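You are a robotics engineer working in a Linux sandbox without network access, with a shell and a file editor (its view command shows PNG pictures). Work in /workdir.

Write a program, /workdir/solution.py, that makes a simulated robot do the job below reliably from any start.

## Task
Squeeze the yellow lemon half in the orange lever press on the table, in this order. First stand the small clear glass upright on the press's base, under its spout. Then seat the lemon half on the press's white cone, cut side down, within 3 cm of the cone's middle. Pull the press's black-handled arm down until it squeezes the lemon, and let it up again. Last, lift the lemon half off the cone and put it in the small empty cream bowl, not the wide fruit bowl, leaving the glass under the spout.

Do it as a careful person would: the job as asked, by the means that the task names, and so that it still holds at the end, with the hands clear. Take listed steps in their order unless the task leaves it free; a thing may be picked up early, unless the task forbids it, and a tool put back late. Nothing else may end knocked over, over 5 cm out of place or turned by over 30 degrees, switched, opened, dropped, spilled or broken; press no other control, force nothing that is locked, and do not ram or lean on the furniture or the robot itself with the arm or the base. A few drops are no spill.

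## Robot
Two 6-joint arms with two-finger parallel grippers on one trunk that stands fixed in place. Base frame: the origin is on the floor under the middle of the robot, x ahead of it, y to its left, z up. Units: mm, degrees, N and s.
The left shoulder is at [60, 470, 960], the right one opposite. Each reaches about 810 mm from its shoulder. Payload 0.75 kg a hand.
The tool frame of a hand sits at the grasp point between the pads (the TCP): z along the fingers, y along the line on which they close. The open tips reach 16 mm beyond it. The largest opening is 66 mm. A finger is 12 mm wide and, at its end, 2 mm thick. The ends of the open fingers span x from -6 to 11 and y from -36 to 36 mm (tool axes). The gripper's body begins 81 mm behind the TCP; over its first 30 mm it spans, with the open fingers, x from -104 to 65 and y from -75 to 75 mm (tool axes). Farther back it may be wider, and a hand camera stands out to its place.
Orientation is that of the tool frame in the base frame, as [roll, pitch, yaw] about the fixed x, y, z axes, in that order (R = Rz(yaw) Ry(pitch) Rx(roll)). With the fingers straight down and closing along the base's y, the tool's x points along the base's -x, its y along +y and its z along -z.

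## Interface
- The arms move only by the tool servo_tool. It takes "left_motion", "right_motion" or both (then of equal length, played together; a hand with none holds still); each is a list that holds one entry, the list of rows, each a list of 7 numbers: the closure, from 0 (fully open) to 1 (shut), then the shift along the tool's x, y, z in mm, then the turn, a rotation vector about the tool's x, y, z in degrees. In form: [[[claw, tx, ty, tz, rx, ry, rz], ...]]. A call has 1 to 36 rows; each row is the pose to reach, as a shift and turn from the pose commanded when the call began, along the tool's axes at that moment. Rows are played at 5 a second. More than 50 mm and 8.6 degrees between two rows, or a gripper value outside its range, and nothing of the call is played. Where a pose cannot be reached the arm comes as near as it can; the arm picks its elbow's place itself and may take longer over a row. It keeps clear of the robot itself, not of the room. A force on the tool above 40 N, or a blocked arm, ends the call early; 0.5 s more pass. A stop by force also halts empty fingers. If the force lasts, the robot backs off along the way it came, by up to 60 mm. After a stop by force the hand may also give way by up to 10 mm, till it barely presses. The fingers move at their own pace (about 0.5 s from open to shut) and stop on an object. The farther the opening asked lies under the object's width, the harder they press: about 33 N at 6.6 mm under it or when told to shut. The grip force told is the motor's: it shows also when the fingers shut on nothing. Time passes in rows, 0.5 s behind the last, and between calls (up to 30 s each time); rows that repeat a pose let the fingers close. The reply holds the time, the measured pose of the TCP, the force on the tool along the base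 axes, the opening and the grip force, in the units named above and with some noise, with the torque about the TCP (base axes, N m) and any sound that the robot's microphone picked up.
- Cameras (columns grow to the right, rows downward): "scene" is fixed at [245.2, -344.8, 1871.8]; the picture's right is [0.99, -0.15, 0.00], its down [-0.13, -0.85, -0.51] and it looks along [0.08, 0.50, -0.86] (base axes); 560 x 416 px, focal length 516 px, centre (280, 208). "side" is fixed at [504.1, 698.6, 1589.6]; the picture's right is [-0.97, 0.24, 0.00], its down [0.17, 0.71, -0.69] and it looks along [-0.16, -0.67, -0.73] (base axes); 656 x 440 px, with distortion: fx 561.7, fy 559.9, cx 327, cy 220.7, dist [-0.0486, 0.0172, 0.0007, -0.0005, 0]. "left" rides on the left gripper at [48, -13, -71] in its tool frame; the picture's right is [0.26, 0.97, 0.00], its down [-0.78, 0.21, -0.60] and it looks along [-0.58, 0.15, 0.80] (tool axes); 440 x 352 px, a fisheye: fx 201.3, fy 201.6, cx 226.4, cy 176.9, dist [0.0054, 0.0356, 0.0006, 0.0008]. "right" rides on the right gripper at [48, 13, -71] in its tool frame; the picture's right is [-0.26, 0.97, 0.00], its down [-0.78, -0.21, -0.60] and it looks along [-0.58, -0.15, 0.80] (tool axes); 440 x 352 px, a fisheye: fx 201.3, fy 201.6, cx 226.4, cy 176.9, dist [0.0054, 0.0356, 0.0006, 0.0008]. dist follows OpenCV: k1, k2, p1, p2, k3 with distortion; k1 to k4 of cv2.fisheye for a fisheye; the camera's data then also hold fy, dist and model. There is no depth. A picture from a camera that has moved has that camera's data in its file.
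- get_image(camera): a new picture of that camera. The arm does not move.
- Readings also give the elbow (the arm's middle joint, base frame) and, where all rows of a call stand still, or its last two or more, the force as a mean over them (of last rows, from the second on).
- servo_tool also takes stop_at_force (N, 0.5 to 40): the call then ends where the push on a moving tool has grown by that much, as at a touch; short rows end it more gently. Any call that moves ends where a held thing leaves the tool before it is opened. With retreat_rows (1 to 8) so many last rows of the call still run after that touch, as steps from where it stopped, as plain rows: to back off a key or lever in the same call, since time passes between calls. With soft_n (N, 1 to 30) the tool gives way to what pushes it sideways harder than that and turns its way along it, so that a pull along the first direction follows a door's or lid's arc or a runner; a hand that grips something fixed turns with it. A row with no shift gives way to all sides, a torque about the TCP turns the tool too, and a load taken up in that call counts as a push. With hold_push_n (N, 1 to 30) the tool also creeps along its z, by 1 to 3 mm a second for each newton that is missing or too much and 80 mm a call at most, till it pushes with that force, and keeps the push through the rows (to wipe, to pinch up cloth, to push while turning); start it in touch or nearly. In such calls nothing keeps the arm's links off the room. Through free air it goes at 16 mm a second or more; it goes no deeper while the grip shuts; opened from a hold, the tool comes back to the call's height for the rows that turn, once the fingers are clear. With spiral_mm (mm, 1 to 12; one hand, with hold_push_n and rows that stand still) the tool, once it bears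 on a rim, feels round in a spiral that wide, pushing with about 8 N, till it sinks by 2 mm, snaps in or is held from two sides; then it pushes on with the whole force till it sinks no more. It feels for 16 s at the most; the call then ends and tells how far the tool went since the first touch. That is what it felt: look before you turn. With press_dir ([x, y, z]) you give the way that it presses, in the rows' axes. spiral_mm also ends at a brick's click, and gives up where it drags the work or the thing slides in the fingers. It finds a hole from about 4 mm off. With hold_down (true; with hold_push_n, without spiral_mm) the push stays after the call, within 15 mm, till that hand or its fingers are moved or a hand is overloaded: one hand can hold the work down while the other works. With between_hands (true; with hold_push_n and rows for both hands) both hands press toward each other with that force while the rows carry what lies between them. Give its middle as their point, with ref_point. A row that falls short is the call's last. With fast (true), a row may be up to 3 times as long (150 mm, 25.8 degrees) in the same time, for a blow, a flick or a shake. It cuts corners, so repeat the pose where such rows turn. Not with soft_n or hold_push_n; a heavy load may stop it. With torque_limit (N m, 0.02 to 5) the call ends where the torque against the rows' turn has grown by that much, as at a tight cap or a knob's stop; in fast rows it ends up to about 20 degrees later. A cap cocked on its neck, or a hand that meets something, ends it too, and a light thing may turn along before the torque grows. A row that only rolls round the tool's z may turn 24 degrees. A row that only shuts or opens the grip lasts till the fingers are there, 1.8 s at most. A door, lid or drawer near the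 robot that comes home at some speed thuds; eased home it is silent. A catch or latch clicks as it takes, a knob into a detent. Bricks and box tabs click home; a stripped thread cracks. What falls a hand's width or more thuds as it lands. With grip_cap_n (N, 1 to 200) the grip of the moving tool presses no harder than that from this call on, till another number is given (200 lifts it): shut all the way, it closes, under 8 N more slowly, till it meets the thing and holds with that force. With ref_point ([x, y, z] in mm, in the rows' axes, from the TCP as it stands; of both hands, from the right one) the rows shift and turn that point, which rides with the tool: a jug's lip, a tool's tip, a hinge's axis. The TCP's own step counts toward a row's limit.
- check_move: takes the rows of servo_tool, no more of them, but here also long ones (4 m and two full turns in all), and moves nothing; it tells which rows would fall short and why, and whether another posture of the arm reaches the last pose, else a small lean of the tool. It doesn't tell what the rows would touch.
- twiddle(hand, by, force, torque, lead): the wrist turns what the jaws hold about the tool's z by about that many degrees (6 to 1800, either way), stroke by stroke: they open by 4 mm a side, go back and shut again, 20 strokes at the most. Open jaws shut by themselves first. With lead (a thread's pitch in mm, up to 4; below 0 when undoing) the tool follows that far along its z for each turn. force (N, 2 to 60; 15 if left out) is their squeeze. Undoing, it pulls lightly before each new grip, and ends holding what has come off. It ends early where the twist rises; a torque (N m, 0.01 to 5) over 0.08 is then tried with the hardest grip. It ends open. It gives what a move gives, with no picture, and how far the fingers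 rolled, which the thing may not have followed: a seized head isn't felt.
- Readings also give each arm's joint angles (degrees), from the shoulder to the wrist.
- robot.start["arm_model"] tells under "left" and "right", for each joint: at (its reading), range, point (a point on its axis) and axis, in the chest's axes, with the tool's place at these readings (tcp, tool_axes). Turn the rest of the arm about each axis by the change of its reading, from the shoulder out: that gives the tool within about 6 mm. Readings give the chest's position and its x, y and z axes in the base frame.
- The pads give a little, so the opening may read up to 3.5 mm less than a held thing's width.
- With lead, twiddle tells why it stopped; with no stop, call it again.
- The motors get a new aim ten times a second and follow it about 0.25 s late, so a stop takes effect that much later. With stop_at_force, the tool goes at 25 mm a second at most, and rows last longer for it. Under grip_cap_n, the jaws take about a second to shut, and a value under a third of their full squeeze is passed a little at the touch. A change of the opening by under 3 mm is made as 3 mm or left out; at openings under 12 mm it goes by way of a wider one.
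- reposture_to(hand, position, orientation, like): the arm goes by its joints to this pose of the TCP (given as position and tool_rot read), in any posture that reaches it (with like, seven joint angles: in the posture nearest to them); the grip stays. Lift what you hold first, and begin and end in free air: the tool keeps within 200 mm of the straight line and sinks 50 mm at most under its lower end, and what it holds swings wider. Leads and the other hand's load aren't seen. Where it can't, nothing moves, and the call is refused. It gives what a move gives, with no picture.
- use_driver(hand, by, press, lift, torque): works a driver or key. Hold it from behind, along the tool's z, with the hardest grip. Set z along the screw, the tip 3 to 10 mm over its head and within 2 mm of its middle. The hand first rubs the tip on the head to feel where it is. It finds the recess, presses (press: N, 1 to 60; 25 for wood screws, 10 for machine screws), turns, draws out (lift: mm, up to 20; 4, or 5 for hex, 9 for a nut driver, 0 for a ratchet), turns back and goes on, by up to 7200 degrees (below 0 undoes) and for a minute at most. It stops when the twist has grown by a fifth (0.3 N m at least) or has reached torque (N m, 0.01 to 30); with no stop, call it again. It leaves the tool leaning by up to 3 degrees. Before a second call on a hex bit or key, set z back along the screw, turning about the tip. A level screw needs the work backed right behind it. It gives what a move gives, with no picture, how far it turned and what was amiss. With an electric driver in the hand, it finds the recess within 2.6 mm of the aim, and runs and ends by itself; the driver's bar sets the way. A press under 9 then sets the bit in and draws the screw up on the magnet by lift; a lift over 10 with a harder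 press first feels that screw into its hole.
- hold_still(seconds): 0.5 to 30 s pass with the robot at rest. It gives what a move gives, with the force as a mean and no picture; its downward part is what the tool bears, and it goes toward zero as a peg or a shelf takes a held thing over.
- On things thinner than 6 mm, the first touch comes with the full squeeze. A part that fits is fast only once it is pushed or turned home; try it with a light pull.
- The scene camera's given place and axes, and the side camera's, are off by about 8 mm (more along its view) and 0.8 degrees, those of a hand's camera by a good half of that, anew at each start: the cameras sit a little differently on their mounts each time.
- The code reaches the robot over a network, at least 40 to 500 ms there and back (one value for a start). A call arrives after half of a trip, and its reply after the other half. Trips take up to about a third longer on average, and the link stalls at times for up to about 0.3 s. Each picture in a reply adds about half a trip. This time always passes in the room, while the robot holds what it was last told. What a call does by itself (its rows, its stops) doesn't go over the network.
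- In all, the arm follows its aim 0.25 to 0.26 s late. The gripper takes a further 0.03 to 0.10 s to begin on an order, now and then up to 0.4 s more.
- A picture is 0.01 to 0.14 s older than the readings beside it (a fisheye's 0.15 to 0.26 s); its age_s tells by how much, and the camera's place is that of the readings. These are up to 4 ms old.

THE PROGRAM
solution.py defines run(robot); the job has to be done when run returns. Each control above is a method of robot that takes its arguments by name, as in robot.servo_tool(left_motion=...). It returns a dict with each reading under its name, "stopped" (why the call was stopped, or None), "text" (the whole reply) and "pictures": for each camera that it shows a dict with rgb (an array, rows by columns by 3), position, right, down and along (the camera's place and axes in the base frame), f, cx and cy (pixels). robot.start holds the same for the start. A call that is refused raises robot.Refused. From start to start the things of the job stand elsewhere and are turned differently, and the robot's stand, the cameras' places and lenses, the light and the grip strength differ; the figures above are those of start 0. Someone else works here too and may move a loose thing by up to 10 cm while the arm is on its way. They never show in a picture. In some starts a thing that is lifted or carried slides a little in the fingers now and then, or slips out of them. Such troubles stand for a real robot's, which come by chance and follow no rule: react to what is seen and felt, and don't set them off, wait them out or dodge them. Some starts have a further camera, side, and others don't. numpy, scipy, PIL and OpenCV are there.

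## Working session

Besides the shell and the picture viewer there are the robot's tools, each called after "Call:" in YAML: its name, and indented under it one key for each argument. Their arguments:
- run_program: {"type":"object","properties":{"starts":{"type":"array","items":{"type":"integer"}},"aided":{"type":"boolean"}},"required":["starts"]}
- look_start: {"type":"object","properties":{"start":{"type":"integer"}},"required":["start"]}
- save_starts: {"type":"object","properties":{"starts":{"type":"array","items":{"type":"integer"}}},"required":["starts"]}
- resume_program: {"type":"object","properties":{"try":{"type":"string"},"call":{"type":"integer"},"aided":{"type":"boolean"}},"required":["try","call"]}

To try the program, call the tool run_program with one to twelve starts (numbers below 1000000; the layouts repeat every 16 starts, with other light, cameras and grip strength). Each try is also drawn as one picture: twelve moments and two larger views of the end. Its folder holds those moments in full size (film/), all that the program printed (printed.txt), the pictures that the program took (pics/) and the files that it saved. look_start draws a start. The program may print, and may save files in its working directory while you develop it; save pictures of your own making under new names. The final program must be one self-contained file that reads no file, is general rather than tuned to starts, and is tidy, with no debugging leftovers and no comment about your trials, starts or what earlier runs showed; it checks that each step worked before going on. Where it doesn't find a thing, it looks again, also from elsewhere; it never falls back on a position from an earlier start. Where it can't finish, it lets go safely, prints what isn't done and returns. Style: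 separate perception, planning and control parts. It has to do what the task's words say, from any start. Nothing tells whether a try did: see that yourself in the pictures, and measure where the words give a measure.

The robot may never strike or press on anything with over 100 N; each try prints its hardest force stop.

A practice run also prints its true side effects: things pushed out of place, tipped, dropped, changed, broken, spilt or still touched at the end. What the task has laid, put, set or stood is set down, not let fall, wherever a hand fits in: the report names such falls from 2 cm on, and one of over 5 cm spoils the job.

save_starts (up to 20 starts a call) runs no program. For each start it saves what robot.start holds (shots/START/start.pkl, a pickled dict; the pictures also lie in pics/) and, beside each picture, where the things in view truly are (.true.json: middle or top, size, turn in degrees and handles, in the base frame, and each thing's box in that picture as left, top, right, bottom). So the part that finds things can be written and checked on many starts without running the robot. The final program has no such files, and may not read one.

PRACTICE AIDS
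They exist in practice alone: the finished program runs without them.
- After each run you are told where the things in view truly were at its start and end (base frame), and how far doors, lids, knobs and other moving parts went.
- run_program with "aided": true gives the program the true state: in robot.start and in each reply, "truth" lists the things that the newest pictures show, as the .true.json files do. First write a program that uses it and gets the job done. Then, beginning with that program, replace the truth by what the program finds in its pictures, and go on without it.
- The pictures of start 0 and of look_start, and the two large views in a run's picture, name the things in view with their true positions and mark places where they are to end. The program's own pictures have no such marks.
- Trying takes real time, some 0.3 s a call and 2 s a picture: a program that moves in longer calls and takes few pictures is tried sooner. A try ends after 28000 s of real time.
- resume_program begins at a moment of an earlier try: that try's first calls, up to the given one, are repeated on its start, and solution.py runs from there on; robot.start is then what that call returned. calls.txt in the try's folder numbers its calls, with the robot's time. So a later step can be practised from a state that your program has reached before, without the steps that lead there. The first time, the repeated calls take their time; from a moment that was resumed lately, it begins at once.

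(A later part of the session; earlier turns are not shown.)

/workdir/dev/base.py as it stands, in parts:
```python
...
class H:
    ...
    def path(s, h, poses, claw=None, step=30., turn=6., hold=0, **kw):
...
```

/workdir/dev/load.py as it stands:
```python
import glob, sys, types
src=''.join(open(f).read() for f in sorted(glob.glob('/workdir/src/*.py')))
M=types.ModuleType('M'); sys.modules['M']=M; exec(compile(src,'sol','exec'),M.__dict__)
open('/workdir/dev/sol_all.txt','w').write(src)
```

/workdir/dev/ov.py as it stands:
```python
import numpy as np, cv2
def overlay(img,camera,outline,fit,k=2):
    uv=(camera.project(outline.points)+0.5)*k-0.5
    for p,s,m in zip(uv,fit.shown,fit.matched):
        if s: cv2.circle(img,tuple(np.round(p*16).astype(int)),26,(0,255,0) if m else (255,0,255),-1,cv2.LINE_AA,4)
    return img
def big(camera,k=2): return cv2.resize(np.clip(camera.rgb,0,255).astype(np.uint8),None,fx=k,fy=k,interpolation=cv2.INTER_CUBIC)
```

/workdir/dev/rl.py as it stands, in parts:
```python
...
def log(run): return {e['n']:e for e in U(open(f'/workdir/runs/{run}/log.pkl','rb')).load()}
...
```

```bash
cd /workdir; cat dev/x1.py dev/x3.py dev/res.py dev/dbg.py
```

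```text
def run(robot):
    arms = {side: Arm(robot, side) for side in ("left", "right")}
    survey = Survey(Camera(robot.start["pictures"]["scene"]))
    lay = Layout(survey.press(), survey.glasses()[0], survey.lemon(), survey.bowl())
    print('layout', lay.press.position, lay.glass, lay.lemon, lay.bowl)
    arm = arms['left']; r = arm.reach
    def tr(n):
        t = robot.truth.get(n)
        if t: print('   TRUTH', n, {k: t[k] for k in ('centre', 'tilt', 'foot_top_z', 'now') if k in t})
    az = azimuth_of(lay.press.position - arm.kinematics.shoulder)
    arm.travel(Pose(lay.press.position - 230 * heading(az) + 290 * UP, tool_axes(az, 15)), Room(lay))
    v = arm.look(lay.press)
    for name, shape in (('glass', glass_outline), ('lemon', lemon_outline), ('bowl', bowl_outline)):
        p = v.locate(shape, getattr(lay, name), 10)
        if p is not None: setattr(lay, name, p)
    m, g, az = plan_glass(r, lay); print('glass plan', m, g.tilt, g.tool.position, az)
    arm.travel(glass_pick_way(g, lay.glass, az)[0], Room(lay))
    lay.glass = arm.look(lay.press).locate(glass_outline, lay.glass, 10)
    arm.open_to(PINCH_OPENING)
    arm.move(glass_pick_way(g, lay.glass, az)[1])
    p = arm.look(lay.press).locate(glass_outline, lay.glass, 4)
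    if p is not None: lay.glass = p
    goal = glass_pick_way(g, lay.glass, az)[2]
    arm.move(goal, step=10); print('goal', goal.position, arm.pose.position); arm.settle(goal)
    arm.look(lay.press).locate(glass_outline, lay.glass, 3); tr('juice glass')
    arm.grip(25)
    held = arm.pose.inverse().then(Pose(lay.glass))
    m, way, az = plan_glass_carry(r, lay, g, arm.pose)
    arm.move(way[0], step=8); arm.look(lay.press).locate(glass_outline, arm.pose.then(held).position, 4); tr('juice glass')
    arm.move(*way[1:3], step=12); arm.look(lay.press).locate(glass_outline, arm.pose.then(held).position, 4); tr('juice glass')
    arm.move(way[3], step=8); arm.look(lay.press); arm.settle(way[3]); tr('juice glass')
    down = g.at(lay.stand - 3 * UP, az)
    arm.move(down, step=3, touching=True); print('down', down.position, arm.pose.position); arm.look(lay.press); tr('juice glass')
    arm.open_to(16)
    arm.move(arm.pose.then(Pose(-60 * UP)), step=10)
    lay.glass = lay.stand
    arm.open_to(66)
    arm.move(backed(arm.pose, 40, 30)); arm.look(lay.press).locate(glass_outline, lay.glass, 6); tr('juice glass')
    m, g, az = plan_lemon(r, lay); print('lemon plan', m, g.tilt, g.tool.position, az)
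    arm.travel(lemon_pick_way(g, lay.lemon, az)[0], Room(lay))
    lay.lemon = arm.look(lay.press).locate(lemon_outline, lay.lemon, 12)
    arm.move(lemon_pick_way(g, lay.lemon, az)[1], step=14)
    lay.lemon = arm.look(lay.press).locate(lemon_outline, lay.lemon, 4)
    goal = lemon_pick_way(g, lay.lemon, az)[2]
    arm.move(goal.shifted(6 * UP), step=8); print('goal', goal.position, arm.pose.position)
    p = arm.look(lay.press).locate(lemon_outline, lay.lemon, 3); tr('lemon half')
    if p is not None: lay.lemon = p
    goal = lemon_pick_way(g, lay.lemon, az)[2]
    arm.settle(goal); print('goal', goal.position, arm.pose.position)
    arm.look(lay.press).locate(lemon_outline, lay.lemon, 3); tr('lemon half')
    arm.grip(20)
    held = arm.pose.inward(lay.lemon); ball = (arm.pose.inward(lay.lemon + 10 * UP), 33)
    arm.move(arm.pose.shifted(20 * UP), step=6); arm.look(lay.press, ball).locate(lemon_outline, arm.pose.outward(held), 3); tr('lemon half')
    arm.move(arm.pose.shifted(50 * UP), step=12)
    az, m = plan_lemon_seat(r, lay, g); way = lemon_seat_way(g, lay, az); lay.lemon = None
    arm.travel(way[0], Room(lay)); arm.look(lay.press, ball); tr('lemon half')
    arm.move(way[1], step=12); arm.look(lay.press, ball); tr('lemon half')
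    arm.settle(way[2].shifted(8 * UP))
    for dz in (2, -3, -8):
        arm.move(way[2].shifted(dz * UP), step=3, touching=True); print('down', way[2].position + dz * UP, arm.pose.position); arm.look(lay.press, ball); tr('lemon half')
    arm.open_to(66)
    arm.move(way[1], way[0], step=10); lay.lemon = lay.cone
    arm.look(lay.press).locate(lemon_outline, lay.lemon, 5); tr('lemon half')
    grip, m = plan_lever(r, lay); print('lever', m, grip)
    at = lambda lean: lay.lever(lean).then(grip)
    arm.travel(at(LEVER_REST).then(Pose(-65 * UP)), Room(lay)); arm.look(lay.press)
    arm.move(at(LEVER_REST), step=12); arm.look(lay.press); arm.settle(at(LEVER_REST), 2)
    arm.grip(15)
    def lean():
        p = lay.lever(0).inward(arm.pose.then(grip.inverse()).outward(HANDLE_AT * UP)); return round(np.degrees(np.arctan2(-p[0], p[2])), 1), round(np.hypot(p[0], p[2])), round(p[1])
    prev = LEVER_REST
    for l in (30, 45, 60, 70, 76, 82, 88, 94, 100, 60, LEVER_REST):
        arm.move(*[at(x) for x in np.linspace(prev, l, int(abs(l - prev) / 4) + 2)[1:]], touching=True); prev = l
        print('lean', l, lean()); robot.get_image(camera='scene'); tr('citrus press arm'); tr('lemon half'); tr('reamer cone')
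    arm.open_to(66)
    arm.move(at(LEVER_REST).then(Pose(-65 * UP))); robot.get_image(camera='scene'); tr('citrus press arm')
def run(robot):
    arm, lay = restore(robot, '005_start1', 50, 1)
    def tr(tag):
        v = arm.look(lay.press, (np.array([0., 0, 8]), 34)); t = robot.truth['lemon half']; cam = v.camera
        p = arm.pose.outward([9.8, .3, 17.3])
        P = lambda x: Pose(p + x[:3], turn(x[3] * left + x[4] * fwd))
        f = EdgeFitter(lambda x: (cam, outline_at(lemon_outline, P(x), cam)), [5, 5, 5, 8, 5]).solve(); d = P(f.values).position - lay.cone
        print('   TRUTH', tag, {k: t[k] for k in ('centre', 'tilt')}, robot.truth['reamer cone']['now'], 'seen fwd/left/up', np.array([d @ fwd, d @ left, d[2]]), 'lean', f.values[3:], f.matched.sum()); return d
    base = arm.pose; fwd = np.cross(base.axes[:, 1], UP); left = base.axes[:, 1]; d = tr('start')
    for off in (8 * left, 16 * left, -8 * left, -6 * fwd, -2 * fwd):
        arm.move(arm.pose.shifted(8 * UP), step=8)
        goal = base.shifted(off - d + 6 * UP); arm.settle(goal, tries=3)
        arm.move(goal.shifted(-10 * UP), step=3, touching=True); tr('down')
    for dz in (-20, -30):
        arm.move(goal.shifted(dz * UP), step=6, touching=True); tr('push')
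    arm.move(goal.shifted(-4 * UP), step=6, touching=True); tr('eased')
    arm.open_to(61); tr('open')
import pickle
def restore(robot, run, call, s, side='left'):
    st = pickle.load(open(f'/workdir/shots/{s}/start.pkl', 'rb')); now = robot.start
    L = [e for e in pickle.load(open(f'/workdir/runs/{run}/log.pkl', 'rb')) if e['n'] <= call]
    robot.start = st; arm = Arm(robot, side)
    for e in L:
        if e['kind'] == 'move':
            row = e['args'][side + '_motion'][0][-1]; arm.aim = arm.aim.then(Pose(np.array(row[1:4]), turn(row[4:]))); arm.closure = row[0]
            q = arm.joints; arm._take(e['read']); arm.sense = np.where(abs(arm.joints - q) > 0.1, np.sign(arm.joints - q), arm.sense)
        elif 'state' in e: S = e['state']
    arm.trim = arm.kinematics.joints(arm.aim) - arm.joints - arm.sense * arm.HALF_PLAY
    arm.eye.bias = S['bias'].copy(); arm.eye.mount_shifts = S['shifts']; arm.eye.fixed_at = Pose(*S['fixed'])
    return arm, Layout(Pose(*S['press']))


# ---------------------------------------------------------------- development only
import pickle, time as _time
np.set_printoptions(precision=1, suppress=True, linewidth=220)
LOG = []
_fits = []
def _flush():
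    pickle.dump(LOG, open('log.pkl', 'wb'))
_solve = EdgeFitter.solve
def _solve2(self, *a, **k):
    f = _solve(self, *a, **k)
    cam, o = self.scene(f.values)
    if LOG: LOG[-1].setdefault('fits', []).append((cam.project(o.points).astype(np.float32), f.shown, f.matched, f.values))
    return f
EdgeFitter.solve = _solve2
class Spy:
    def __init__(s, r): s.r = r; s.start = r.start; s.Refused = r.Refused; s.truth = {}; s.n = 0; s.last = r.start; s._t(r.start)
    def _t(s, rep):
        tr = rep.get('truth')
        for t in (tr['things'] if isinstance(tr, dict) else tr) if tr else []: s.truth[t['name']] = t
    def servo_tool(s, **k):
        rep = s.r.servo_tool(**k); s.n += 1; s.last = rep
        h = 'left' if 'left_motion' in k else 'right'
        LOG.append(dict(n=s.n, kind='move', args=k, read={a: b for a, b in rep.items() if a not in ('pictures', 'truth')}))
        extra = [l for l in rep['text'].split('\n') if not l.startswith(('left_', 'right_', 'chest', 'clock'))]
        print(f"  #{s.n} t={rep['clock']} {h[0]} rows={len(k[h+'_motion'][0])} p={rep[h+'_position']} F={rep[h+'_wrist_force']} w={rep[h+'_grip_width']} gf={rep[h+'_grip_force']}", rep['stopped'] or '', ' '.join(extra)[:160] if 'sound' in rep['text'] or rep['stopped'] else '')
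        return rep
    def get_image(s, **k):
        rep = s.r.get_image(**k); s.n += 1; s._t(rep)
        LOG.append(dict(n=s.n, kind='pic', cam=k['camera'], pic=rep['pictures'][k['camera']], truth=dict(s.truth), read={a: b for a, b in s.last.items() if a not in ('pictures', 'truth', 'text')}))
        return rep
    def __getattr__(s, a): return getattr(s.r, a)
_hv = HandView.__init__
def _hv2(self, eye, picture, opening, press, *a, **k):
    LOG[-1]['state'] = dict(bias=eye.bias.copy(), shifts=list(eye.mount_shifts), fixed=eye.fixed_at and (eye.fixed_at.position, eye.fixed_at.axes), opening=opening, press=(press.position, press.axes), given=(eye.given_mount.position, eye.given_mount.axes), a=a, k=k)
    _hv(self, eye, picture, opening, press, *a, **k); f = LOG[-1]['fits'][-1]
    print(f"  #{LOG[-1]['n']} view press={self.sees_press} {f[2].sum()}/{f[1].sum()} bias={eye.bias} mount={eye.mount.position-eye.given_mount.position} tool={self.tool.position}")
HandView.__init__ = _hv2
_loc = HandView.locate
def _loc2(self, shape, place, *a, **k):
    r = _loc(self, shape, place, *a, **k); f = LOG[-1]['fits'][-1]
    print(f"     locate {shape.__name__} {f[2].sum()}/{f[1].sum()} shift={f[3]} -> {r}"); return r
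HandView.locate = _loc2
_run = run
def run(robot):
    try: _run(Spy(robot))
    finally: _flush(); print('cpu', round(_time.process_time(), 1))
```

```bash
cd /workdir; ls runs runs/007_start1 runs/007_start1/pics runs/005_start1/film | head -120; cat runs/007_start1/printed.txt | cut -c1-260 | tail -70; cat dev/vw.py dev/rl.py
```

```text
runs:
002_start3
003_start1
003_start9
004_start1
004_start13
004_start24
005_start1
005_start3
006_start1
007_start1

runs/005_start1/film:
00_0s.png
01_26s.png
02_46s.png
03_59s.png
04_83s.png
05_106s.png
06_132s.png
07_150s.png
08_157s.png
09_161s.png
10_171s.png
11_179s.png

runs/007_start1:
calls.txt
film
film.png
log.pkl
pics
printed.txt
solution.py

runs/007_start1/pics:
067_left.json
067_left.png
073_left.json
073_left.png
078_left.json
078_left.png
085_left.json
085_left.png
092_left.json
092_left.png
099_left.json
099_left.png
102_left.json
102_left.png
104_left.json
104_left.png
106_left.json
106_left.png
109_left.json
109_left.png
  #1 view press=True 23/24 bias=[-14.9  11.3  -0.3  -3.3   1.3   0.2] mount=[-0.1 -0.  -1.5] tool=[523.9 159.8 955.1]
   TRUTH start {'centre': [539.0, 151.0, 951.0], 'tilt': 5} -0.0 seen fwd/left/up [ 2.   0.5 -0.4] lean [-2.7 -2.6] 31
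  #2 t=113.4 l rows=3 p=[538.9, 148.3, 961.6] F=[-5.1, 6.8, -6.8] w=56.2 gf=15.5  
  #3 t=115.0 l rows=3 p=[531.2, 151.7, 955.3] F=[15.5, -17.8, -2.5] w=56.2 gf=15.1  
  #4 t=116.5 l rows=3 p=[533.1, 155.1, 963.1] F=[-0.6, 0.0, -9.4] w=56.2 gf=15.0  
  #5 t=118.4 l rows=5 p=[532.9, 154.5, 956.6] F=[4.0, -4.3, 1.8] w=56.2 gf=15.4  
  #6 view press=True 25/25 bias=[-14.9  11.2  -0.4  -3.3   1.3   0.3] mount=[-0.1 -0.  -1.5] tool=[517.6 165.1 955.4]
   TRUTH down {'centre': [533.0, 157.0, 952.0], 'tilt': 6} -0.0 seen fwd/left/up [-0.6  8.1 -0.1] lean [-2.9 -3.3] 29
  #7 t=121.1 l rows=3 p=[532.5, 154.2, 964.9] F=[0.9, 1.0, -9.3] w=56.2 gf=15.3  
  #8 t=122.7 l rows=3 p=[529.3, 161.8, 963.2] F=[14.5, -18.7, -2.4] w=56.2 gf=15.3  
  #9 t=124.6 l rows=5 p=[528.4, 161.9, 961.1] F=[3.0, -3.8, 2.3] w=56.2 gf=14.9  
  #10 view press=True 25/26 bias=[-15.1  11.5  -0.4  -3.3   1.3   0.5] mount=[-0.1 -0.  -1.5] tool=[513.1 172.6 959.8]
   TRUTH down {'centre': [529.0, 164.0, 956.0], 'tilt': 6} -0.0 seen fwd/left/up [-0.6 17.   4.3] lean [-3.3 -3.2] 28
  #11 t=127.1 l rows=3 p=[528.2, 161.4, 969.7] F=[0.1, 1.3, -8.5] w=56.2 gf=15.1  
  #12 t=129.2 l rows=5 p=[540.0, 141.4, 973.4] F=[-14.1, 19.2, -2.7] w=56.0 gf=15.2  
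  #13 t=130.7 l rows=3 p=[542.1, 139.6, 964.1] F=[-12.3, 13.2, 0.4] w=56.0 gf=15.0  
  #14 t=132.0 l rows=2 p=[541.6, 140.5, 962.2] F=[10.9, -11.3, 0.2] w=56.0 gf=15.8  
  #15 t=133.8 l rows=4 p=[541.0, 140.9, 956.1] F=[4.4, -6.2, 7.3] w=56.0 gf=15.3  
  #16 view press=True 22/24 bias=[-14.9  11.1  -0.3  -3.3   1.2   0.5] mount=[-0.1 -0.  -1.5] tool=[526.1 151.3 955.1]
   TRUTH down {'centre': [542.0, 143.0, 951.0], 'tilt': 6} -0.0 seen fwd/left/up [-0.2 -7.9 -0.4] lean [-3.2 -2.5] 30
  #17 t=136.5 l rows=3 p=[539.7, 141.5, 957.5] F=[-1.9, 4.5, -7.9] w=56.0 gf=15.1  
  #18 t=138.1 l rows=3 p=[531.9, 144.2, 958.2] F=[16.3, -19.7, -1.6] w=56.0 gf=14.9  
  #19 t=139.4 l rows=2 p=[532.7, 145.5, 965.0] F=[6.6, -8.6, -6.7] w=56.0 gf=14.9  
  #20 t=140.8 l rows=2 p=[531.6, 145.1, 966.6] F=[-6.8, 11.3, -4.0] w=56.0 gf=15.0  
  #21 t=142.9 l rows=6 p=[531.6, 144.5, 961.0] F=[2.4, -2.8, 6.0] w=56.0 gf=15.7  
  #22 view press=True 24/26 bias=[-14.9  11.2  -0.3  -3.3   1.2   0.6] mount=[-0.1 -0.  -1.5] tool=[516.6 155.3 959.7]
   TRUTH down {'centre': [532.0, 147.0, 956.0], 'tilt': 6} -0.0 seen fwd/left/up [-6.5  0.1  4.1] lean [-2.6 -3.2] 30
  #23 t=145.6 l rows=3 p=[531.1, 143.7, 964.6] F=[0.1, 1.1, -8.4] w=56.0 gf=15.2  
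  #24 t=146.9 l rows=2 p=[535.3, 147.1, 966.7] F=[-8.1, 8.3, -2.5] w=56.0 gf=14.9  
  #25 t=148.4 l rows=2 p=[536.5, 147.3, 967.7] F=[-8.3, 9.9, -0.3] w=56.0 gf=14.9  
  #26 t=149.7 l rows=2 p=[534.9, 146.4, 966.9] F=[-6.5, 10.1, 0.3] w=56.0 gf=14.9  
  #27 t=152.0 l rows=6 p=[534.9, 146.7, 955.6] F=[1.4, -3.7, 6.1] w=56.0 gf=15.0  
  #28 view press=True 23/24 bias=[-14.9  11.2  -0.6  -3.3   1.2   0.6] mount=[-0.1 -0.  -1.5] tool=[520.  157.5 954.5]
   TRUTH down {'centre': [536.0, 149.0, 951.0], 'tilt': 5} -0.0 seen fwd/left/up [-2.3  0.7 -1. ] lean [-3.  -2.1] 28
  #29 t=154.9 l rows=4 p=[536.2, 147.0, 954.1] F=[2.3, -7.3, 11.4] w=56.0 gf=15.0  
  #30 view press=True 24/24 bias=[-15.3  11.1   0.9  -3.3   1.2   0.6] mount=[-0.1 -0.  -1.5] tool=[521.  157.5 954.3]
   TRUTH push {'centre': [537.0, 149.0, 949.0], 'tilt': 5} 1.6 seen fwd/left/up [-1.2 -0.  -1.1] lean [-2.6 -2.7] 28
  #31 t=158.6 l rows=5 p=[538.0, 146.9, 951.7] F=[-8.7, 8.2, 13.4] w=55.6 gf=16.3  
  #32 view press=True 24/25 bias=[-15.3  10.7   3.2  -3.2   1.1   0.6] mount=[-0.1 -0.  -1.5] tool=[522.5 157.4 953.9]
   TRUTH push {'centre': [539.0, 149.0, 947.0], 'tilt': 3} 3.8 seen fwd/left/up [ 0.2 -0.8 -1.1] lean [ 0.4 -3. ] 29
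  #33 t=161.1 l rows=2 p=[536.5, 148.0, 955.4] F=[-4.7, 5.6, -4.4] w=55.6 gf=16.2  
  #34 view press=True 23/24 bias=[-14.9  11.   -0.2  -3.2   1.2   0.6] mount=[-0.1 -0.  -1.5] tool=[521.6 158.7 954.5]
   TRUTH eased {'centre': [538.0, 151.0, 951.0], 'tilt': 3} -0.0 seen fwd/left/up [-0.8  0.9 -0.6] lean [ 2.4 -1.9] 31
  #35 t=164.3 l rows=3 p=[536.2, 148.0, 955.3] F=[-3.6, 4.0, -1.6] w=60.8 gf=0.1  
  #36 view press=False 7/24 bias=[-14.9  11.   -0.2  -3.2   1.2   0.6] mount=[-0.1 -0.  -1.5] tool=[521.1 158.4 954.5]
   TRUTH open {'centre': [500.0, 133.0, 929.0], 'tilt': 34} -0.0 seen fwd/left/up [-0.6  3.1 -2.1] lean [ 0.1 -0.1] 2
cpu 5.8
import pickle, sys, numpy as np, cv2
sys.path.insert(0,'/workdir/dev')
from geo import tile
run=sys.argv[1]; L=pickle.load(open(f'/workdir/runs/{run}/log.pkl','rb')); want=[int(x) for x in sys.argv[4:]]; k=float(sys.argv[3]); ims=[]
for e in L:
    if e['kind']!='pic' or (want and e['n'] not in want): continue
    im=cv2.resize(np.asarray(e['pic']['rgb']),None,fx=k,fy=k,interpolation=cv2.INTER_CUBIC)
    for uv,sh,ma,_ in e.get('fits',[]):
        for p,s,m in zip((uv+0.5)*k-0.5,sh,ma):
            if s: cv2.circle(im,tuple(np.round(p*16).astype(int)),int(13*k),(0,255,0) if m else (255,0,255),-1,cv2.LINE_AA,4)
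    if e['cam'] in('left','right'): im=np.ascontiguousarray(im[::-1,::-1])
    cv2.putText(im,str(e['n']),(5,22),0,0.7,(255,255,0),2); ims.append(im)
tile(ims,int(sys.argv[2]),'/workdir/v/m.png')
import pickle, numpy as np, io, cv2
from load import M
from ov import *
from geo import tile, press_truth
np.set_printoptions(precision=1,suppress=True,linewidth=200)
class U(pickle.Unpickler):
    def find_class(s,m,n):
        if hasattr(M,n) and not m.startswith('numpy'): return getattr(M,n)
        return super().find_class(m,n)
def log(run): return {e['n']:e for e in U(open(f'/workdir/runs/{run}/log.pkl','rb')).load()}
def view(e,**k):
    S=e['state']; eye=M.HandEye.__new__(M.HandEye); eye.given_mount=M.Pose(*S['given']); eye.mount_shifts=list(S['shifts']); eye.bias=S['bias'].copy(); eye.fixed_at=S['fixed'] and M.Pose(*S['fixed'])
    return M.HandView(eye,e['pic'],S['opening'],M.Pose(*S['press']),*S['a'],**S['k'])
```

```bash
cd /workdir; ls shots/1 shots/1/pics; python3 -c "
import json
d=json.load(open('shots/1/pics/000_scene.true.json'))
print(json.dumps(d,indent=0)[:6000].replace('\n',' '))"
```

```text
shots/1:
pics
start.pkl

shots/1/pics:
000_left.json
000_left.png
000_left.true.json
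000_right.json
000_right.png
000_right.true.json
000_scene.json
000_scene.png
000_scene.true.json
000_side.json
000_side.png
000_side.true.json
{ "time_s": 0.0, "things": [ { "name": "juice glass", "centre": [ 481.0, 16.0, 790.0 ], "size": [ 68.0, 66.0, 90.0 ], "yaw": -41.0, "tilt": 0, "foot_top_z": [ 745.0, 835.0 ], "box": [ 219, 182, 246, 217 ] }, { "name": "juice spout stand", "top": [ 423.0, 150.0, 760.0 ], "size": [ 80.0, 80.0 ], "yaw": -90.0 }, { "name": "lemon half", "centre": [ 307.0, -32.0, 763.0 ], "size": [ 62.0, 62.0, 36.0 ], "yaw": -4.0, "tilt": 0, "foot_top_z": [ 745.0, 781.0 ], "box": [ 241, 259, 265, 283 ] }, { "name": "citrus press", "centre": [ 501.0, 150.0, 858.0 ], "size": [ 144.0, 262.0, 226.0 ], "yaw": -90.0, "tilt": 0, "foot_top_z": [ 745.0, 971.0 ], "box": [ 142, 114, 212, 248 ] }, { "name": "citrus press arm", "centre": [ 578.0, 150.0, 1098.0 ], "handles": [ [ 557.0, 150.0, 1178.0 ] ], "moves": "turns", "axis": [ 0.0, -1.0, 0.0 ], "pivot": [ 622.0, 150.0, 976.0 ], "now": -0.0, "shut_open": [ 0.0, 78.0 ], "box": [ 132, 76, 173, 120 ] }, { "name": "dessert bowl", "centre": [ 385.0, 321.0, 771.0 ], "size": [ 120.0, 117.0, 51.0 ], "yaw": -103.0, "tilt": 0, "foot_top_z": [ 745.0, 796.0 ], "box": [ 86, 215, 135, 262 ] }, { "name": "carrot baby food jar lid", "centre": [ 380.0, 560.0, 808.0 ], "size": [ 49.0, 49.0, 12.0 ], "yaw": -90.0, "tilt": 0, "foot_top_z": [ 802.0, 814.0 ], "box": [ 0, 230, 21, 251 ] }, { "name": "carrot baby food jar", "centre": [ 380.0, 560.0, 778.0 ], "size": [ 58.0, 58.0, 66.0 ], "yaw": -90.0, "tilt": 0, "foot_top_z": [ 745.0, 811.0 ], "box": [ 5, 232, 34, 258 ] }, { "name": "toddler spoon", "centre": [ 380.0, 450.0, 748.0 ], "size": [ 25.0, 125.0, 7.0 ], "yaw": 102.0, "tilt": 0, "foot_top_z": [ 745.0, 752.0 ], "box": [ 62, 223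, 72, 269 ] } ] }
```

```bash
cd /workdir; grep -n -i "reamer" -A14 shots/1/pics/000_side.true.json | tr -d '\n ' | cut -c1-800; echo; grep -h TRUTH runs/005_start1/printed.txt | cut -c1-200; echo; grep -h TRUTH runs/005_start3/printed.txt | grep lemon| cut -c1-200; echo; cat runs/006_start1/printed.txt | cut -c1-220; cat dev/x2.py
```

```text
   TRUTH juice glass {'centre': [481.0, 16.0, 790.0], 'tilt': 0, 'foot_top_z': [745.0, 835.0]}
   TRUTH juice glass {'centre': [483.0, 20.0, 797.0], 'tilt': 6, 'foot_top_z': [748.0, 847.0]}
   TRUTH juice glass {'centre': [379.0, 156.0, 813.0], 'tilt': 10, 'foot_top_z': [760.0, 865.0]}
   TRUTH juice glass {'centre': [430.0, 150.0, 822.0], 'tilt': 11, 'foot_top_z': [769.0, 875.0]}
   TRUTH juice glass {'centre': [430.0, 149.0, 810.0], 'tilt': 11, 'foot_top_z': [757.0, 863.0]}
   TRUTH juice glass {'centre': [441.0, 151.0, 806.0], 'tilt': 0, 'foot_top_z': [761.0, 851.0]}
   TRUTH lemon half {'centre': [307.0, -32.0, 763.0], 'tilt': 0, 'foot_top_z': [745.0, 781.0]}
   TRUTH lemon half {'centre': [307.0, -32.0, 763.0], 'tilt': 0, 'foot_top_z': [745.0, 781.0]}
   TRUTH lemon half {'centre': [305.0, -30.0, 775.0], 'tilt': 2, 'foot_top_z': [756.0, 794.0]}
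   TRUTH lemon half {'centre': [478.0, 112.0, 998.0], 'tilt': 7, 'foot_top_z': [975.0, 1020.0]}
   TRUTH lemon half {'centre': [533.0, 146.0, 966.0], 'tilt': 6, 'foot_top_z': [945.0, 988.0]}
   TRUTH lemon half {'centre': [540.0, 151.0, 951.0], 'tilt': 5, 'foot_top_z': [930.0, 973.0]}
   TRUTH lemon half {'centre': [541.0, 151.0, 951.0], 'tilt': 4, 'foot_top_z': [930.0, 972.0]}
   TRUTH lemon half {'centre': [542.0, 151.0, 950.0], 'tilt': 3, 'foot_top_z': [931.0, 969.0]}
   TRUTH lemon half {'centre': [573.0, 178.0, 929.0], 'tilt': 34, 'foot_top_z': [894.0, 965.0]}
   TRUTH citrus press arm {'centre': [553.0, 150.0, 1086.0], 'now': 12.3}
   TRUTH lemon half {'centre': [573.0, 178.0, 929.0], 'tilt': 33, 'foot_top_z': [894.0, 965.0]}
   TRUTH reamer cone {'centre': [540.0, 150.0, 914.0], 'now': -0.0}
   TRUTH citrus press arm {'centre': [527.0, 150.0, 1064.0], 'now': 27.5}
   TRUTH lemon half {'centre': [573.0, 178.0, 929.0], 'tilt': 33, 'foot_top_z': [894.0, 965.0]}
   TRUTH reamer cone {'centre': [540.0, 150.0, 914.0], 'now': -0.0}
   TRUTH citrus press arm {'centre': [506.0, 150.0, 1034.0], 'now': 43.4}
   TRUTH lemon half {'centre': [573.0, 178.0, 929.0], 'tilt': 33, 'foot_top_z': [894.0, 965.0]}
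   TRUTH reamer cone {'centre': [540.0, 150.0, 914.0], 'now': -0.0}
   TRUTH citrus press arm {'centre': [498.0, 151.0, 1014.0], 'now': 53.4}
   TRUTH lemon half {'centre': [573.0, 179.0, 929.0], 'tilt': 33, 'foot_top_z': [894.0, 965.0]}
   TRUTH reamer cone {'centre': [540.0, 150.0, 914.0], 'now': -0.0}
   TRUTH citrus press arm {'centre': [495.0, 151.0, 1000.0], 'now': 59.4}
   TRUTH lemon half {'centre': [573.0, 179.0, 929.0], 'tilt': 33, 'foot_top_z': [894.0, 965.0]}
   TRUTH reamer cone {'centre': [540.0, 150.0, 914.0], 'now': -0.0}
   TRUTH citrus press arm {'centre': [493.0, 150.0, 986.0], 'now': 65.5}
   TRUTH lemon half {'centre': [573.0, 178.0, 929.0], 'tilt': 33, 'foot_top_z': [894.0, 965.0]}
   TRUTH reamer cone {'centre': [540.0, 150.0, 914.0], 'now': -0.0}
   TRUTH citrus press arm {'centre': [493.0, 150.0, 973.0], 'now': 71.6}
   TRUTH lemon half {'centre': [573.0, 178.0, 929.0], 'tilt': 33, 'foot_top_z': [894.0, 965.0]}
   TRUTH reamer cone {'centre': [540.0, 150.0, 914.0], 'now': -0.0}
   TRUTH citrus press arm {'centre': [494.0, 150.0, 959.0], 'now': 77.8}
   TRUTH lemon half {'centre': [573.0, 178.0, 929.0], 'tilt': 33, 'foot_top_z': [893.0, 965.0]}
   TRUTH reamer cone {'centre': [540.0, 150.0, 914.0], 'now': -0.0}
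   TRUTH citrus press arm {'centre': [494.0, 150.0, 958.0], 'now': 78.0}
   TRUTH lemon half {'centre': [574.0, 178.0, 929.0], 'tilt': 33, 'foot_top_z': [893.0, 965.0]}
   TRUTH reamer cone {'centre': [540.0, 150.0, 914.0], 'now': -0.0}
   TRUTH citrus press arm {'centre': [506.0, 150.0, 1034.0], 'now': 43.5}
   TRUTH lemon half {'centre': [574.0, 178.0, 929.0], 'tilt': 33, 'foot_top_z': [893.0, 965.0]}
   TRUTH reamer cone {'centre': [540.0, 150.0, 914.0], 'now': -0.0}
   TRUTH citrus press arm {'centre': [578.0, 150.0, 1098.0], 'now': -0.0}
   TRUTH lemon half {'centre': [574.0, 178.0, 929.0], 'tilt': 33, 'foot_top_z': [893.0, 965.0]}
   TRUTH reamer cone {'centre': [540.0, 150.0, 914.0], 'now': -0.0}
   TRUTH citrus press arm {'centre': [578.0, 150.0, 1098.0], 'now': -0.0}


  #1 view press=True 23/24 bias=[-14.9  11.3  -0.3  -3.3   1.3   0.2] mount=[-0.1 -0.  -1.5] tool=[523.9 159.8 955.1]
   TRUTH start {'centre': [539.0, 151.0, 951.0], 'tilt': 5, 'yaw': 111.0, 'foot_top_z': [930.0, 972.0]} -0.0
  #2 t=113.6 l rows=3 p=[539.0, 148.4, 955.6] F=[-0.8, -0.3, 3.0] w=61.2 gf=0.1  
  #3 t=115.3 l rows=3 p=[539.1, 148.6, 953.2] F=[4.4, -6.2, 4.2] w=66.0 gf=0.1  
  #4 view press=True 23/24 bias=[-14.8  11.1  -0.3  -3.3   1.2   0.2] mount=[-0.1 -0.  -1.5] tool=[523.9 159.1 951.8]
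   TRUTH open {'centre': [575.0, 176.0, 929.0], 'tilt': 33, 'yaw': 107.0, 'foot_top_z': [891.0, 966.0]} -0.0
  #5 view press=True 23/24 bias=[-15.2  11.1  -0.3  -3.3   1.3   0.2] mount=[-0.1 -0.  -1.5] tool=[523.5 159.1 950.7]
   TRUTH later {'centre': [575.0, 176.0, 929.0], 'tilt': 33, 'yaw': 107.0, 'foot_top_z': [891.0, 966.0]} -0.0
  #6 t=122.4 l rows=6 p=[511.5, 130.9, 976.1] F=[1.0, 0.5, -8.0] w=66.0 gf=0.1  
  #7 t=125.5 l rows=3 p=[511.1, 130.2, 977.4] F=[0.2, 0.2, -8.1] w=0.0 gf=18.3  
  #8 view press=True 38/38 bias=[-15.   11.3  -0.1  -3.2   1.1   0.6] mount=[-0.1 -0.  -1.5] tool=[495.6 140.8 977.1]
  #9 view press=True 29/30 bias=[-15.1  11.1   0.1  -3.2   1.1   0.6] mount=[-0.1 -0.  -1.5] tool=[495.6 140.5 977.8]
   TRUTH away {'centre': [575.0, 176.0, 929.0], 'tilt': 33, 'yaw': 107.0, 'foot_top_z': [891.0, 966.0]} -0.0
  #10 t=129.8 l rows=7 p=[535.6, 151.0, 965.7] F=[13.8, -14.7, -3.4] w=0.0 gf=18.6  
  #11 t=131.1 l rows=2 p=[535.3, 152.8, 963.8] F=[3.0, -5.3, 4.4] w=0.0 gf=19.0  
  #12 t=132.5 l rows=2 p=[534.0, 149.9, 960.8] F=[-10.0, 13.0, 0.8] w=0.0 gf=18.5  
  #13 t=135.0 l rows=8 p=[539.3, 151.0, 951.7] F=[-0.5, -1.6, 10.2] w=0.0 gf=18.4  
PROBE 0 [ 4.2 -0.5 -0.4]
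  #14 t=136.5 l rows=3 p=[540.7, 152.2, 955.2] F=[3.0, -5.1, -4.9] w=0.0 gf=18.8  
  #15 t=138.0 l rows=3 p=[535.5, 145.0, 959.4] F=[0.0, 1.5, -9.6] w=0.0 gf=18.6  
  #16 t=139.4 l rows=2 p=[535.3, 147.0, 956.1] F=[6.1, -8.1, 2.2] w=0.0 gf=18.8  
  #17 t=141.8 l rows=7 p=[535.1, 143.5, 950.7] F=[2.8, -2.8, 7.2] w=0.0 gf=18.9  
PROBE 5 [-0.1 -8.1 -1.4]
  #18 t=143.3 l rows=3 p=[534.0, 143.4, 959.9] F=[0.1, 0.6, -9.7] w=0.0 gf=18.5  
  #19 t=144.7 l rows=2 p=[536.1, 140.8, 968.0] F=[-11.5, 12.3, 0.3] w=0.0 gf=18.8  
  #20 t=146.3 l rows=3 p=[535.9, 142.0, 953.9] F=[1.8, -1.7, 6.4] w=0.0 gf=18.7  
  #21 t=148.6 l rows=7 p=[535.0, 135.5, 945.0] F=[2.6, -4.5, 9.6] w=0.0 gf=18.7  
PROBE 10 [ -0.2 -15.9  -7.1]
  #22 t=150.2 l rows=3 p=[534.6, 134.4, 947.1] F=[-1.1, 1.8, -8.6] w=0.0 gf=18.9  
  #23 t=151.7 l rows=3 p=[536.7, 138.1, 954.4] F=[1.0, 0.1, -9.2] w=0.0 gf=19.0  
  #24 t=152.9 l rows=2 p=[534.7, 134.7, 953.5] F=[13.8, -14.0, -2.7] w=0.0 gf=19.2  
  #25 t=154.3 l rows=2 p=[535.9, 137.0, 953.3] F=[3.0, -4.0, 1.9] w=0.0 gf=18.3  
  #26 t=156.8 l rows=8 p=[535.2, 134.4, 944.5] F=[0.5, -2.1, 6.1] w=0.0 gf=19.1  
PROBE 15 [ -0.  -17.   -7.7]
  #27 t=158.3 l rows=3 p=[534.1, 133.4, 952.0] F=[-0.1, -0.6, -8.6] w=0.0 gf=18.7  
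  #28 t=159.7 l rows=2 p=[536.1, 129.8, 960.8] F=[-10.2, 12.4, -2.0] w=0.0 gf=18.2  
  #29 t=161.2 l rows=3 p=[535.7, 128.8, 952.0] F=[0.7, -1.6, 5.3] w=0.0 gf=18.9  
  #30 t=162.5 l rows=2 p=[535.7, 129.7, 950.6] F=[2.5, -1.4, 4.5] w=0.0 gf=18.8  
  #31 t=165.1 l rows=8 p=[534.5, 126.7, 933.4] F=[2.6, -3.7, 7.4] w=0.0 gf=18.6  
PROBE 22 [ -1.  -24.7 -18.9]
  #32 t=166.6 l rows=3 p=[533.3, 126.1, 934.6] F=[0.0, 2.7, -8.8] w=0.0 gf=18.6  
  #33 t=168.3 l rows=4 p=[536.4, 121.9, 947.9] F=[-0.1, 0.9, -9.0] w=0.0 gf=18.7  
  #34 t=169.8 l rows=2 p=[535.1, 121.4, 946.8] F=[14.3, -15.2, -3.8] w=0.0 gf=18.2  
  #35 t=172.3 l rows=8 p=[535.9, 120.8, 938.8] F=[1.0, -2.2, 6.1] w=0.0 gf=18.5  
PROBE 30 [  0.7 -30.6 -13.4]
  #36 t=173.8 l rows=3 p=[535.8, 121.0, 947.8] F=[1.1, -1.0, -8.2] w=0.0 gf=18.4  
  #37 t=175.1 l rows=2 p=[535.1, 114.7, 957.1] F=[-11.0, 14.7, 0.2] w=0.0 gf=18.7  
  #38 t=176.7 l rows=3 p=[535.2, 113.9, 942.7] F=[-0.9, 3.0, 3.3] w=0.0 gf=18.6  
  #39 t=179.0 l rows=7 p=[536.8, 113.3, 930.2] F=[1.9, -3.3, 6.4] w=0.0 gf=18.8  
PROBE 37 [  1.5 -38.  -22. ]
  #40 t=180.5 l rows=3 p=[536.6, 112.8, 933.3] F=[1.3, -1.1, -7.2] w=0.0 gf=18.9  
cpu 2.9
def run(robot):
    arm, lay = restore(robot, '005_start1', 50, 1)
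    def tr(tag):
        arm.look(lay.press, (np.array([0., 0, 8]), 34)); t = robot.truth['lemon half']
        print('   TRUTH', tag, {k: t[k] for k in ('centre', 'tilt', 'yaw', 'foot_top_z')}, robot.truth['reamer cone']['now']); return t
    tr('start'); base = arm.pose; fwd = np.cross(base.axes[:, 1], UP); left = base.axes[:, 1]
    for off in (None, -3 * fwd, 3 * left, -6 * fwd, 6 * left):
        if off is not None:
            arm.grip(20); t = tr('regrip')
            arm.move(arm.pose.shifted(8 * UP), step=4); t = tr('lifted')
            goal = arm.pose.shifted(np.array([540, 150, 956.]) + off - t['centre']); arm.settle(goal)
            arm.move(goal.shifted(-6 * UP), step=2, touching=True); tr('down')
        arm.open_to(61); arm.open_to(66); tr('open'); robot.hold_still(seconds=2); t = tr('later')
        if t['tilt'] > 15: break
    arm.move(backed(base, 30, 30), step=10); arm.open_to(0); arm.look(lay.press); tr('away')
    tip = np.array([7., 0, 16]); axes = tool_axes(0, 52)
    for r in (0, 5, 10, 15, 22, 30, 37):
        z = np.interp(r, [0, 40], [0, -16])
        at = lambda h: Pose(lay.cone + [0, -r, z + h] - axes @ tip, axes)
        arm.move(at(10), step=8); arm.settle(at(6), tries=2)
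        arm.move(at(-12), step=3, touching=True); print('PROBE', r, arm.pose.outward(tip) - lay.cone)
        arm.move(arm.pose.shifted(10 * UP), step=8)
```

```bash
cd /workdir; cat runs/005_start1/calls.txt | cut -c1-150 | sed -n 30,66p; sed -n '/#43/,/#62/p' runs/005_start1/printed.txt | cut -c1-220
```

```text
30 72.4 s get_image
31 75.3 s servo_tool
32 75.7 s get_image
33 78.4 s servo_tool
34 79.0 s get_image
35 80.8 s servo_tool
36 82.2 s servo_tool
37 83.5 s servo_tool
38 85.0 s servo_tool
39 85.4 s get_image
40 88.4 s servo_tool
41 90.4 s servo_tool
42 90.9 s get_image
43 93.3 s servo_tool
44 100.4 s servo_tool
45 102.9 s servo_tool
46 103.3 s get_image
47 106.4 s servo_tool
48 106.9 s get_image
49 109.0 s servo_tool
50 110.8 s servo_tool
51 111.3 s get_image
52 113.5 s servo_tool
53 114.0 s get_image
54 116.7 s servo_tool
55 117.2 s get_image
56 119.4 s servo_tool
57 122.7 s servo_tool
58 123.2 s get_image
59 132.0 s servo_tool
60 136.0 s servo_tool
61 136.4 s get_image
62 139.6 s servo_tool
63 140.0 s get_image
64 144.9 s servo_tool
65 146.9 s servo_tool
66 147.4 s get_image
  #43 t=93.3 l rows=6 p=[300.6, -28.4, 824.2] F=[9.4, -12.3, -10.8] w=56.2 gf=15.6  
  #44 t=100.4 l rows=30 p=[439.6, 88.5, 942.6] F=[-10.9, 18.4, -2.5] w=56.2 gf=15.5  
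  #45 t=102.9 l rows=8 p=[477.2, 110.1, 1002.3] F=[-10.7, 19.2, -2.7] w=56.2 gf=15.5  
  #46 view press=True 37/45 bias=[-15.5  11.3   0.1  -3.2   1.2   0.2] mount=[-0.1 -0.  -1.5] tool=[ 461.5  120.7 1001.7]
   TRUTH lemon half {'centre': [478.0, 112.0, 998.0], 'tilt': 7, 'foot_top_z': [975.0, 1020.0]}
  #47 t=106.4 l rows=8 p=[532.3, 143.7, 970.9] F=[-14.4, 15.3, -0.1] w=56.2 gf=15.3  
  #48 view press=True 26/27 bias=[-15.   11.2  -0.1  -3.2   1.    0.5] mount=[-0.1 -0.  -1.5] tool=[517.4 154.5 970. ]
   TRUTH lemon half {'centre': [533.0, 146.0, 966.0], 'tilt': 6, 'foot_top_z': [945.0, 988.0]}
  #49 t=109.0 l rows=3 p=[539.7, 148.9, 962.6] F=[0.7, -3.9, 5.6] w=56.2 gf=14.9  
  #50 t=110.8 l rows=4 p=[539.0, 149.1, 956.4] F=[3.0, -2.5, 5.5] w=56.2 gf=15.1  
down [524.1 159.7 956.4] [524.  160.3 956.3]
  #51 view press=True 23/24 bias=[-14.9  11.2  -0.3  -3.2   1.1   0.5] mount=[-0.1 -0.  -1.5] tool=[523.8 159.7 955.1]
   TRUTH lemon half {'centre': [540.0, 151.0, 951.0], 'tilt': 5, 'foot_top_z': [930.0, 973.0]}
  #52 t=113.5 l rows=3 p=[539.7, 148.8, 955.9] F=[0.7, -3.6, 7.8] w=56.2 gf=15.3  
down [524.1 159.7 951.4] [524.8 160.  955.6]
  #53 view press=True 23/24 bias=[-14.8  11.2  -0.5  -3.2   1.1   0.5] mount=[-0.1 -0.  -1.5] tool=[524.7 159.4 954.8]
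   TRUTH lemon half {'centre': [541.0, 151.0, 951.0], 'tilt': 4, 'foot_top_z': [930.0, 972.0]}
  #54 t=116.7 l rows=5 p=[540.3, 148.5, 954.9] F=[3.4, -4.6, 10.2] w=56.0 gf=14.6  
down [524.1 159.7 946.4] [525.5 159.7 954.4]
  #55 view press=True 24/25 bias=[-15.   11.2   0.4  -3.3   1.1   0.5] mount=[-0.1 -0.  -1.5] tool=[525.3 159.2 954.4]
   TRUTH lemon half {'centre': [542.0, 151.0, 950.0], 'tilt': 3, 'foot_top_z': [931.0, 969.0]}
  #56 t=119.4 l rows=3 p=[539.3, 147.6, 948.0] F=[2.9, -3.4, 5.2] w=65.6 gf=0.0  
  #57 t=122.7 l rows=12 p=[474.4, 109.9, 984.1] F=[1.0, 1.3, -7.5] w=65.6 gf=0.1  
  #58 view press=True 59/64 bias=[-15.8  11.5  -0.3  -3.2   1.2   0.4] mount=[-0.1 -0.  -1.5] tool=[458.6 121.  983.3]
     locate lemon_outline 1/32 shift=[ 1.7 -3.5 -0.4] -> None
   TRUTH lemon half {'centre': [573.0, 178.0, 929.0], 'tilt': 34, 'foot_top_z': [894.0, 965.0]}
lever 0.6372430444659792 Pose(position=array([  0. ,  -5.9, 207. ]), axes=array([[ 0. , -1. ,  0. ],
       [-0.2, -0. , -1. ],
       [ 1. ,  0. , -0.2]]))
  #59 t=132.0 l rows=34 p=[457.3, 169.8, 1152.1] F=[21.3, -9.2, 9.4] w=65.6 gf=0.0  
  #60 t=136.0 l rows=15 p=[556.0, 210.0, 1196.6] F=[-23.4, 1.7, -10.1] w=65.6 gf=0.0  
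  #61 view press=True 62/76 bias=[-11.1  15.4   8.7  -2.5   1.3   1.1] mount=[-0.1 -0.  -1.5] tool=[ 545.6  226.3 1205.2]
  #62 t=139.6 l rows=8 p=[559.4, 141.0, 1163.4] F=[-24.2, 7.2, -6.6] w=65.6 gf=0.1  
```

```bash
cd /workdir; python3 - <<'E'
import sys; sys.path.insert(0,'dev')
from rl import *
L=log('006_start1')
print(L[9]['truth']['reamer cone']); print(L[9]['truth']['lemon half']); print(L[9]['truth']['citrus press'])
ims=[]
for n in (1,4,9):
    im=np.asarray(L[n]['pic']['rgb'])[::-1,::-1]
    ims.append(cv2.resize(im[:, 40:400],None,fx=1.8,fy=1.8,interpolation=cv2.INTER_CUBIC))
cv2.imwrite('v/m.png',np.hstack(ims)[...,::-1])
E
```

```text
{'name': 'reamer cone', 'centre': [540.0, 150.0, 914.0], 'moves': 'slides', 'axis': [0.0, 0.0, -1.0], 'now': -0.0, 'shut_open': [0.0, 4.0]}
{'name': 'lemon half', 'centre': [575.0, 176.0, 929.0], 'size': [62.0, 62.0, 36.0], 'yaw': 107.0, 'tilt': 33, 'foot_top_z': [891.0, 966.0]}
{'name': 'citrus press', 'centre': [501.0, 150.0, 858.0], 'size': [144.0, 262.0, 226.0], 'yaw': -90.0, 'tilt': 0, 'foot_top_z': [745.0, 971.0]}
```

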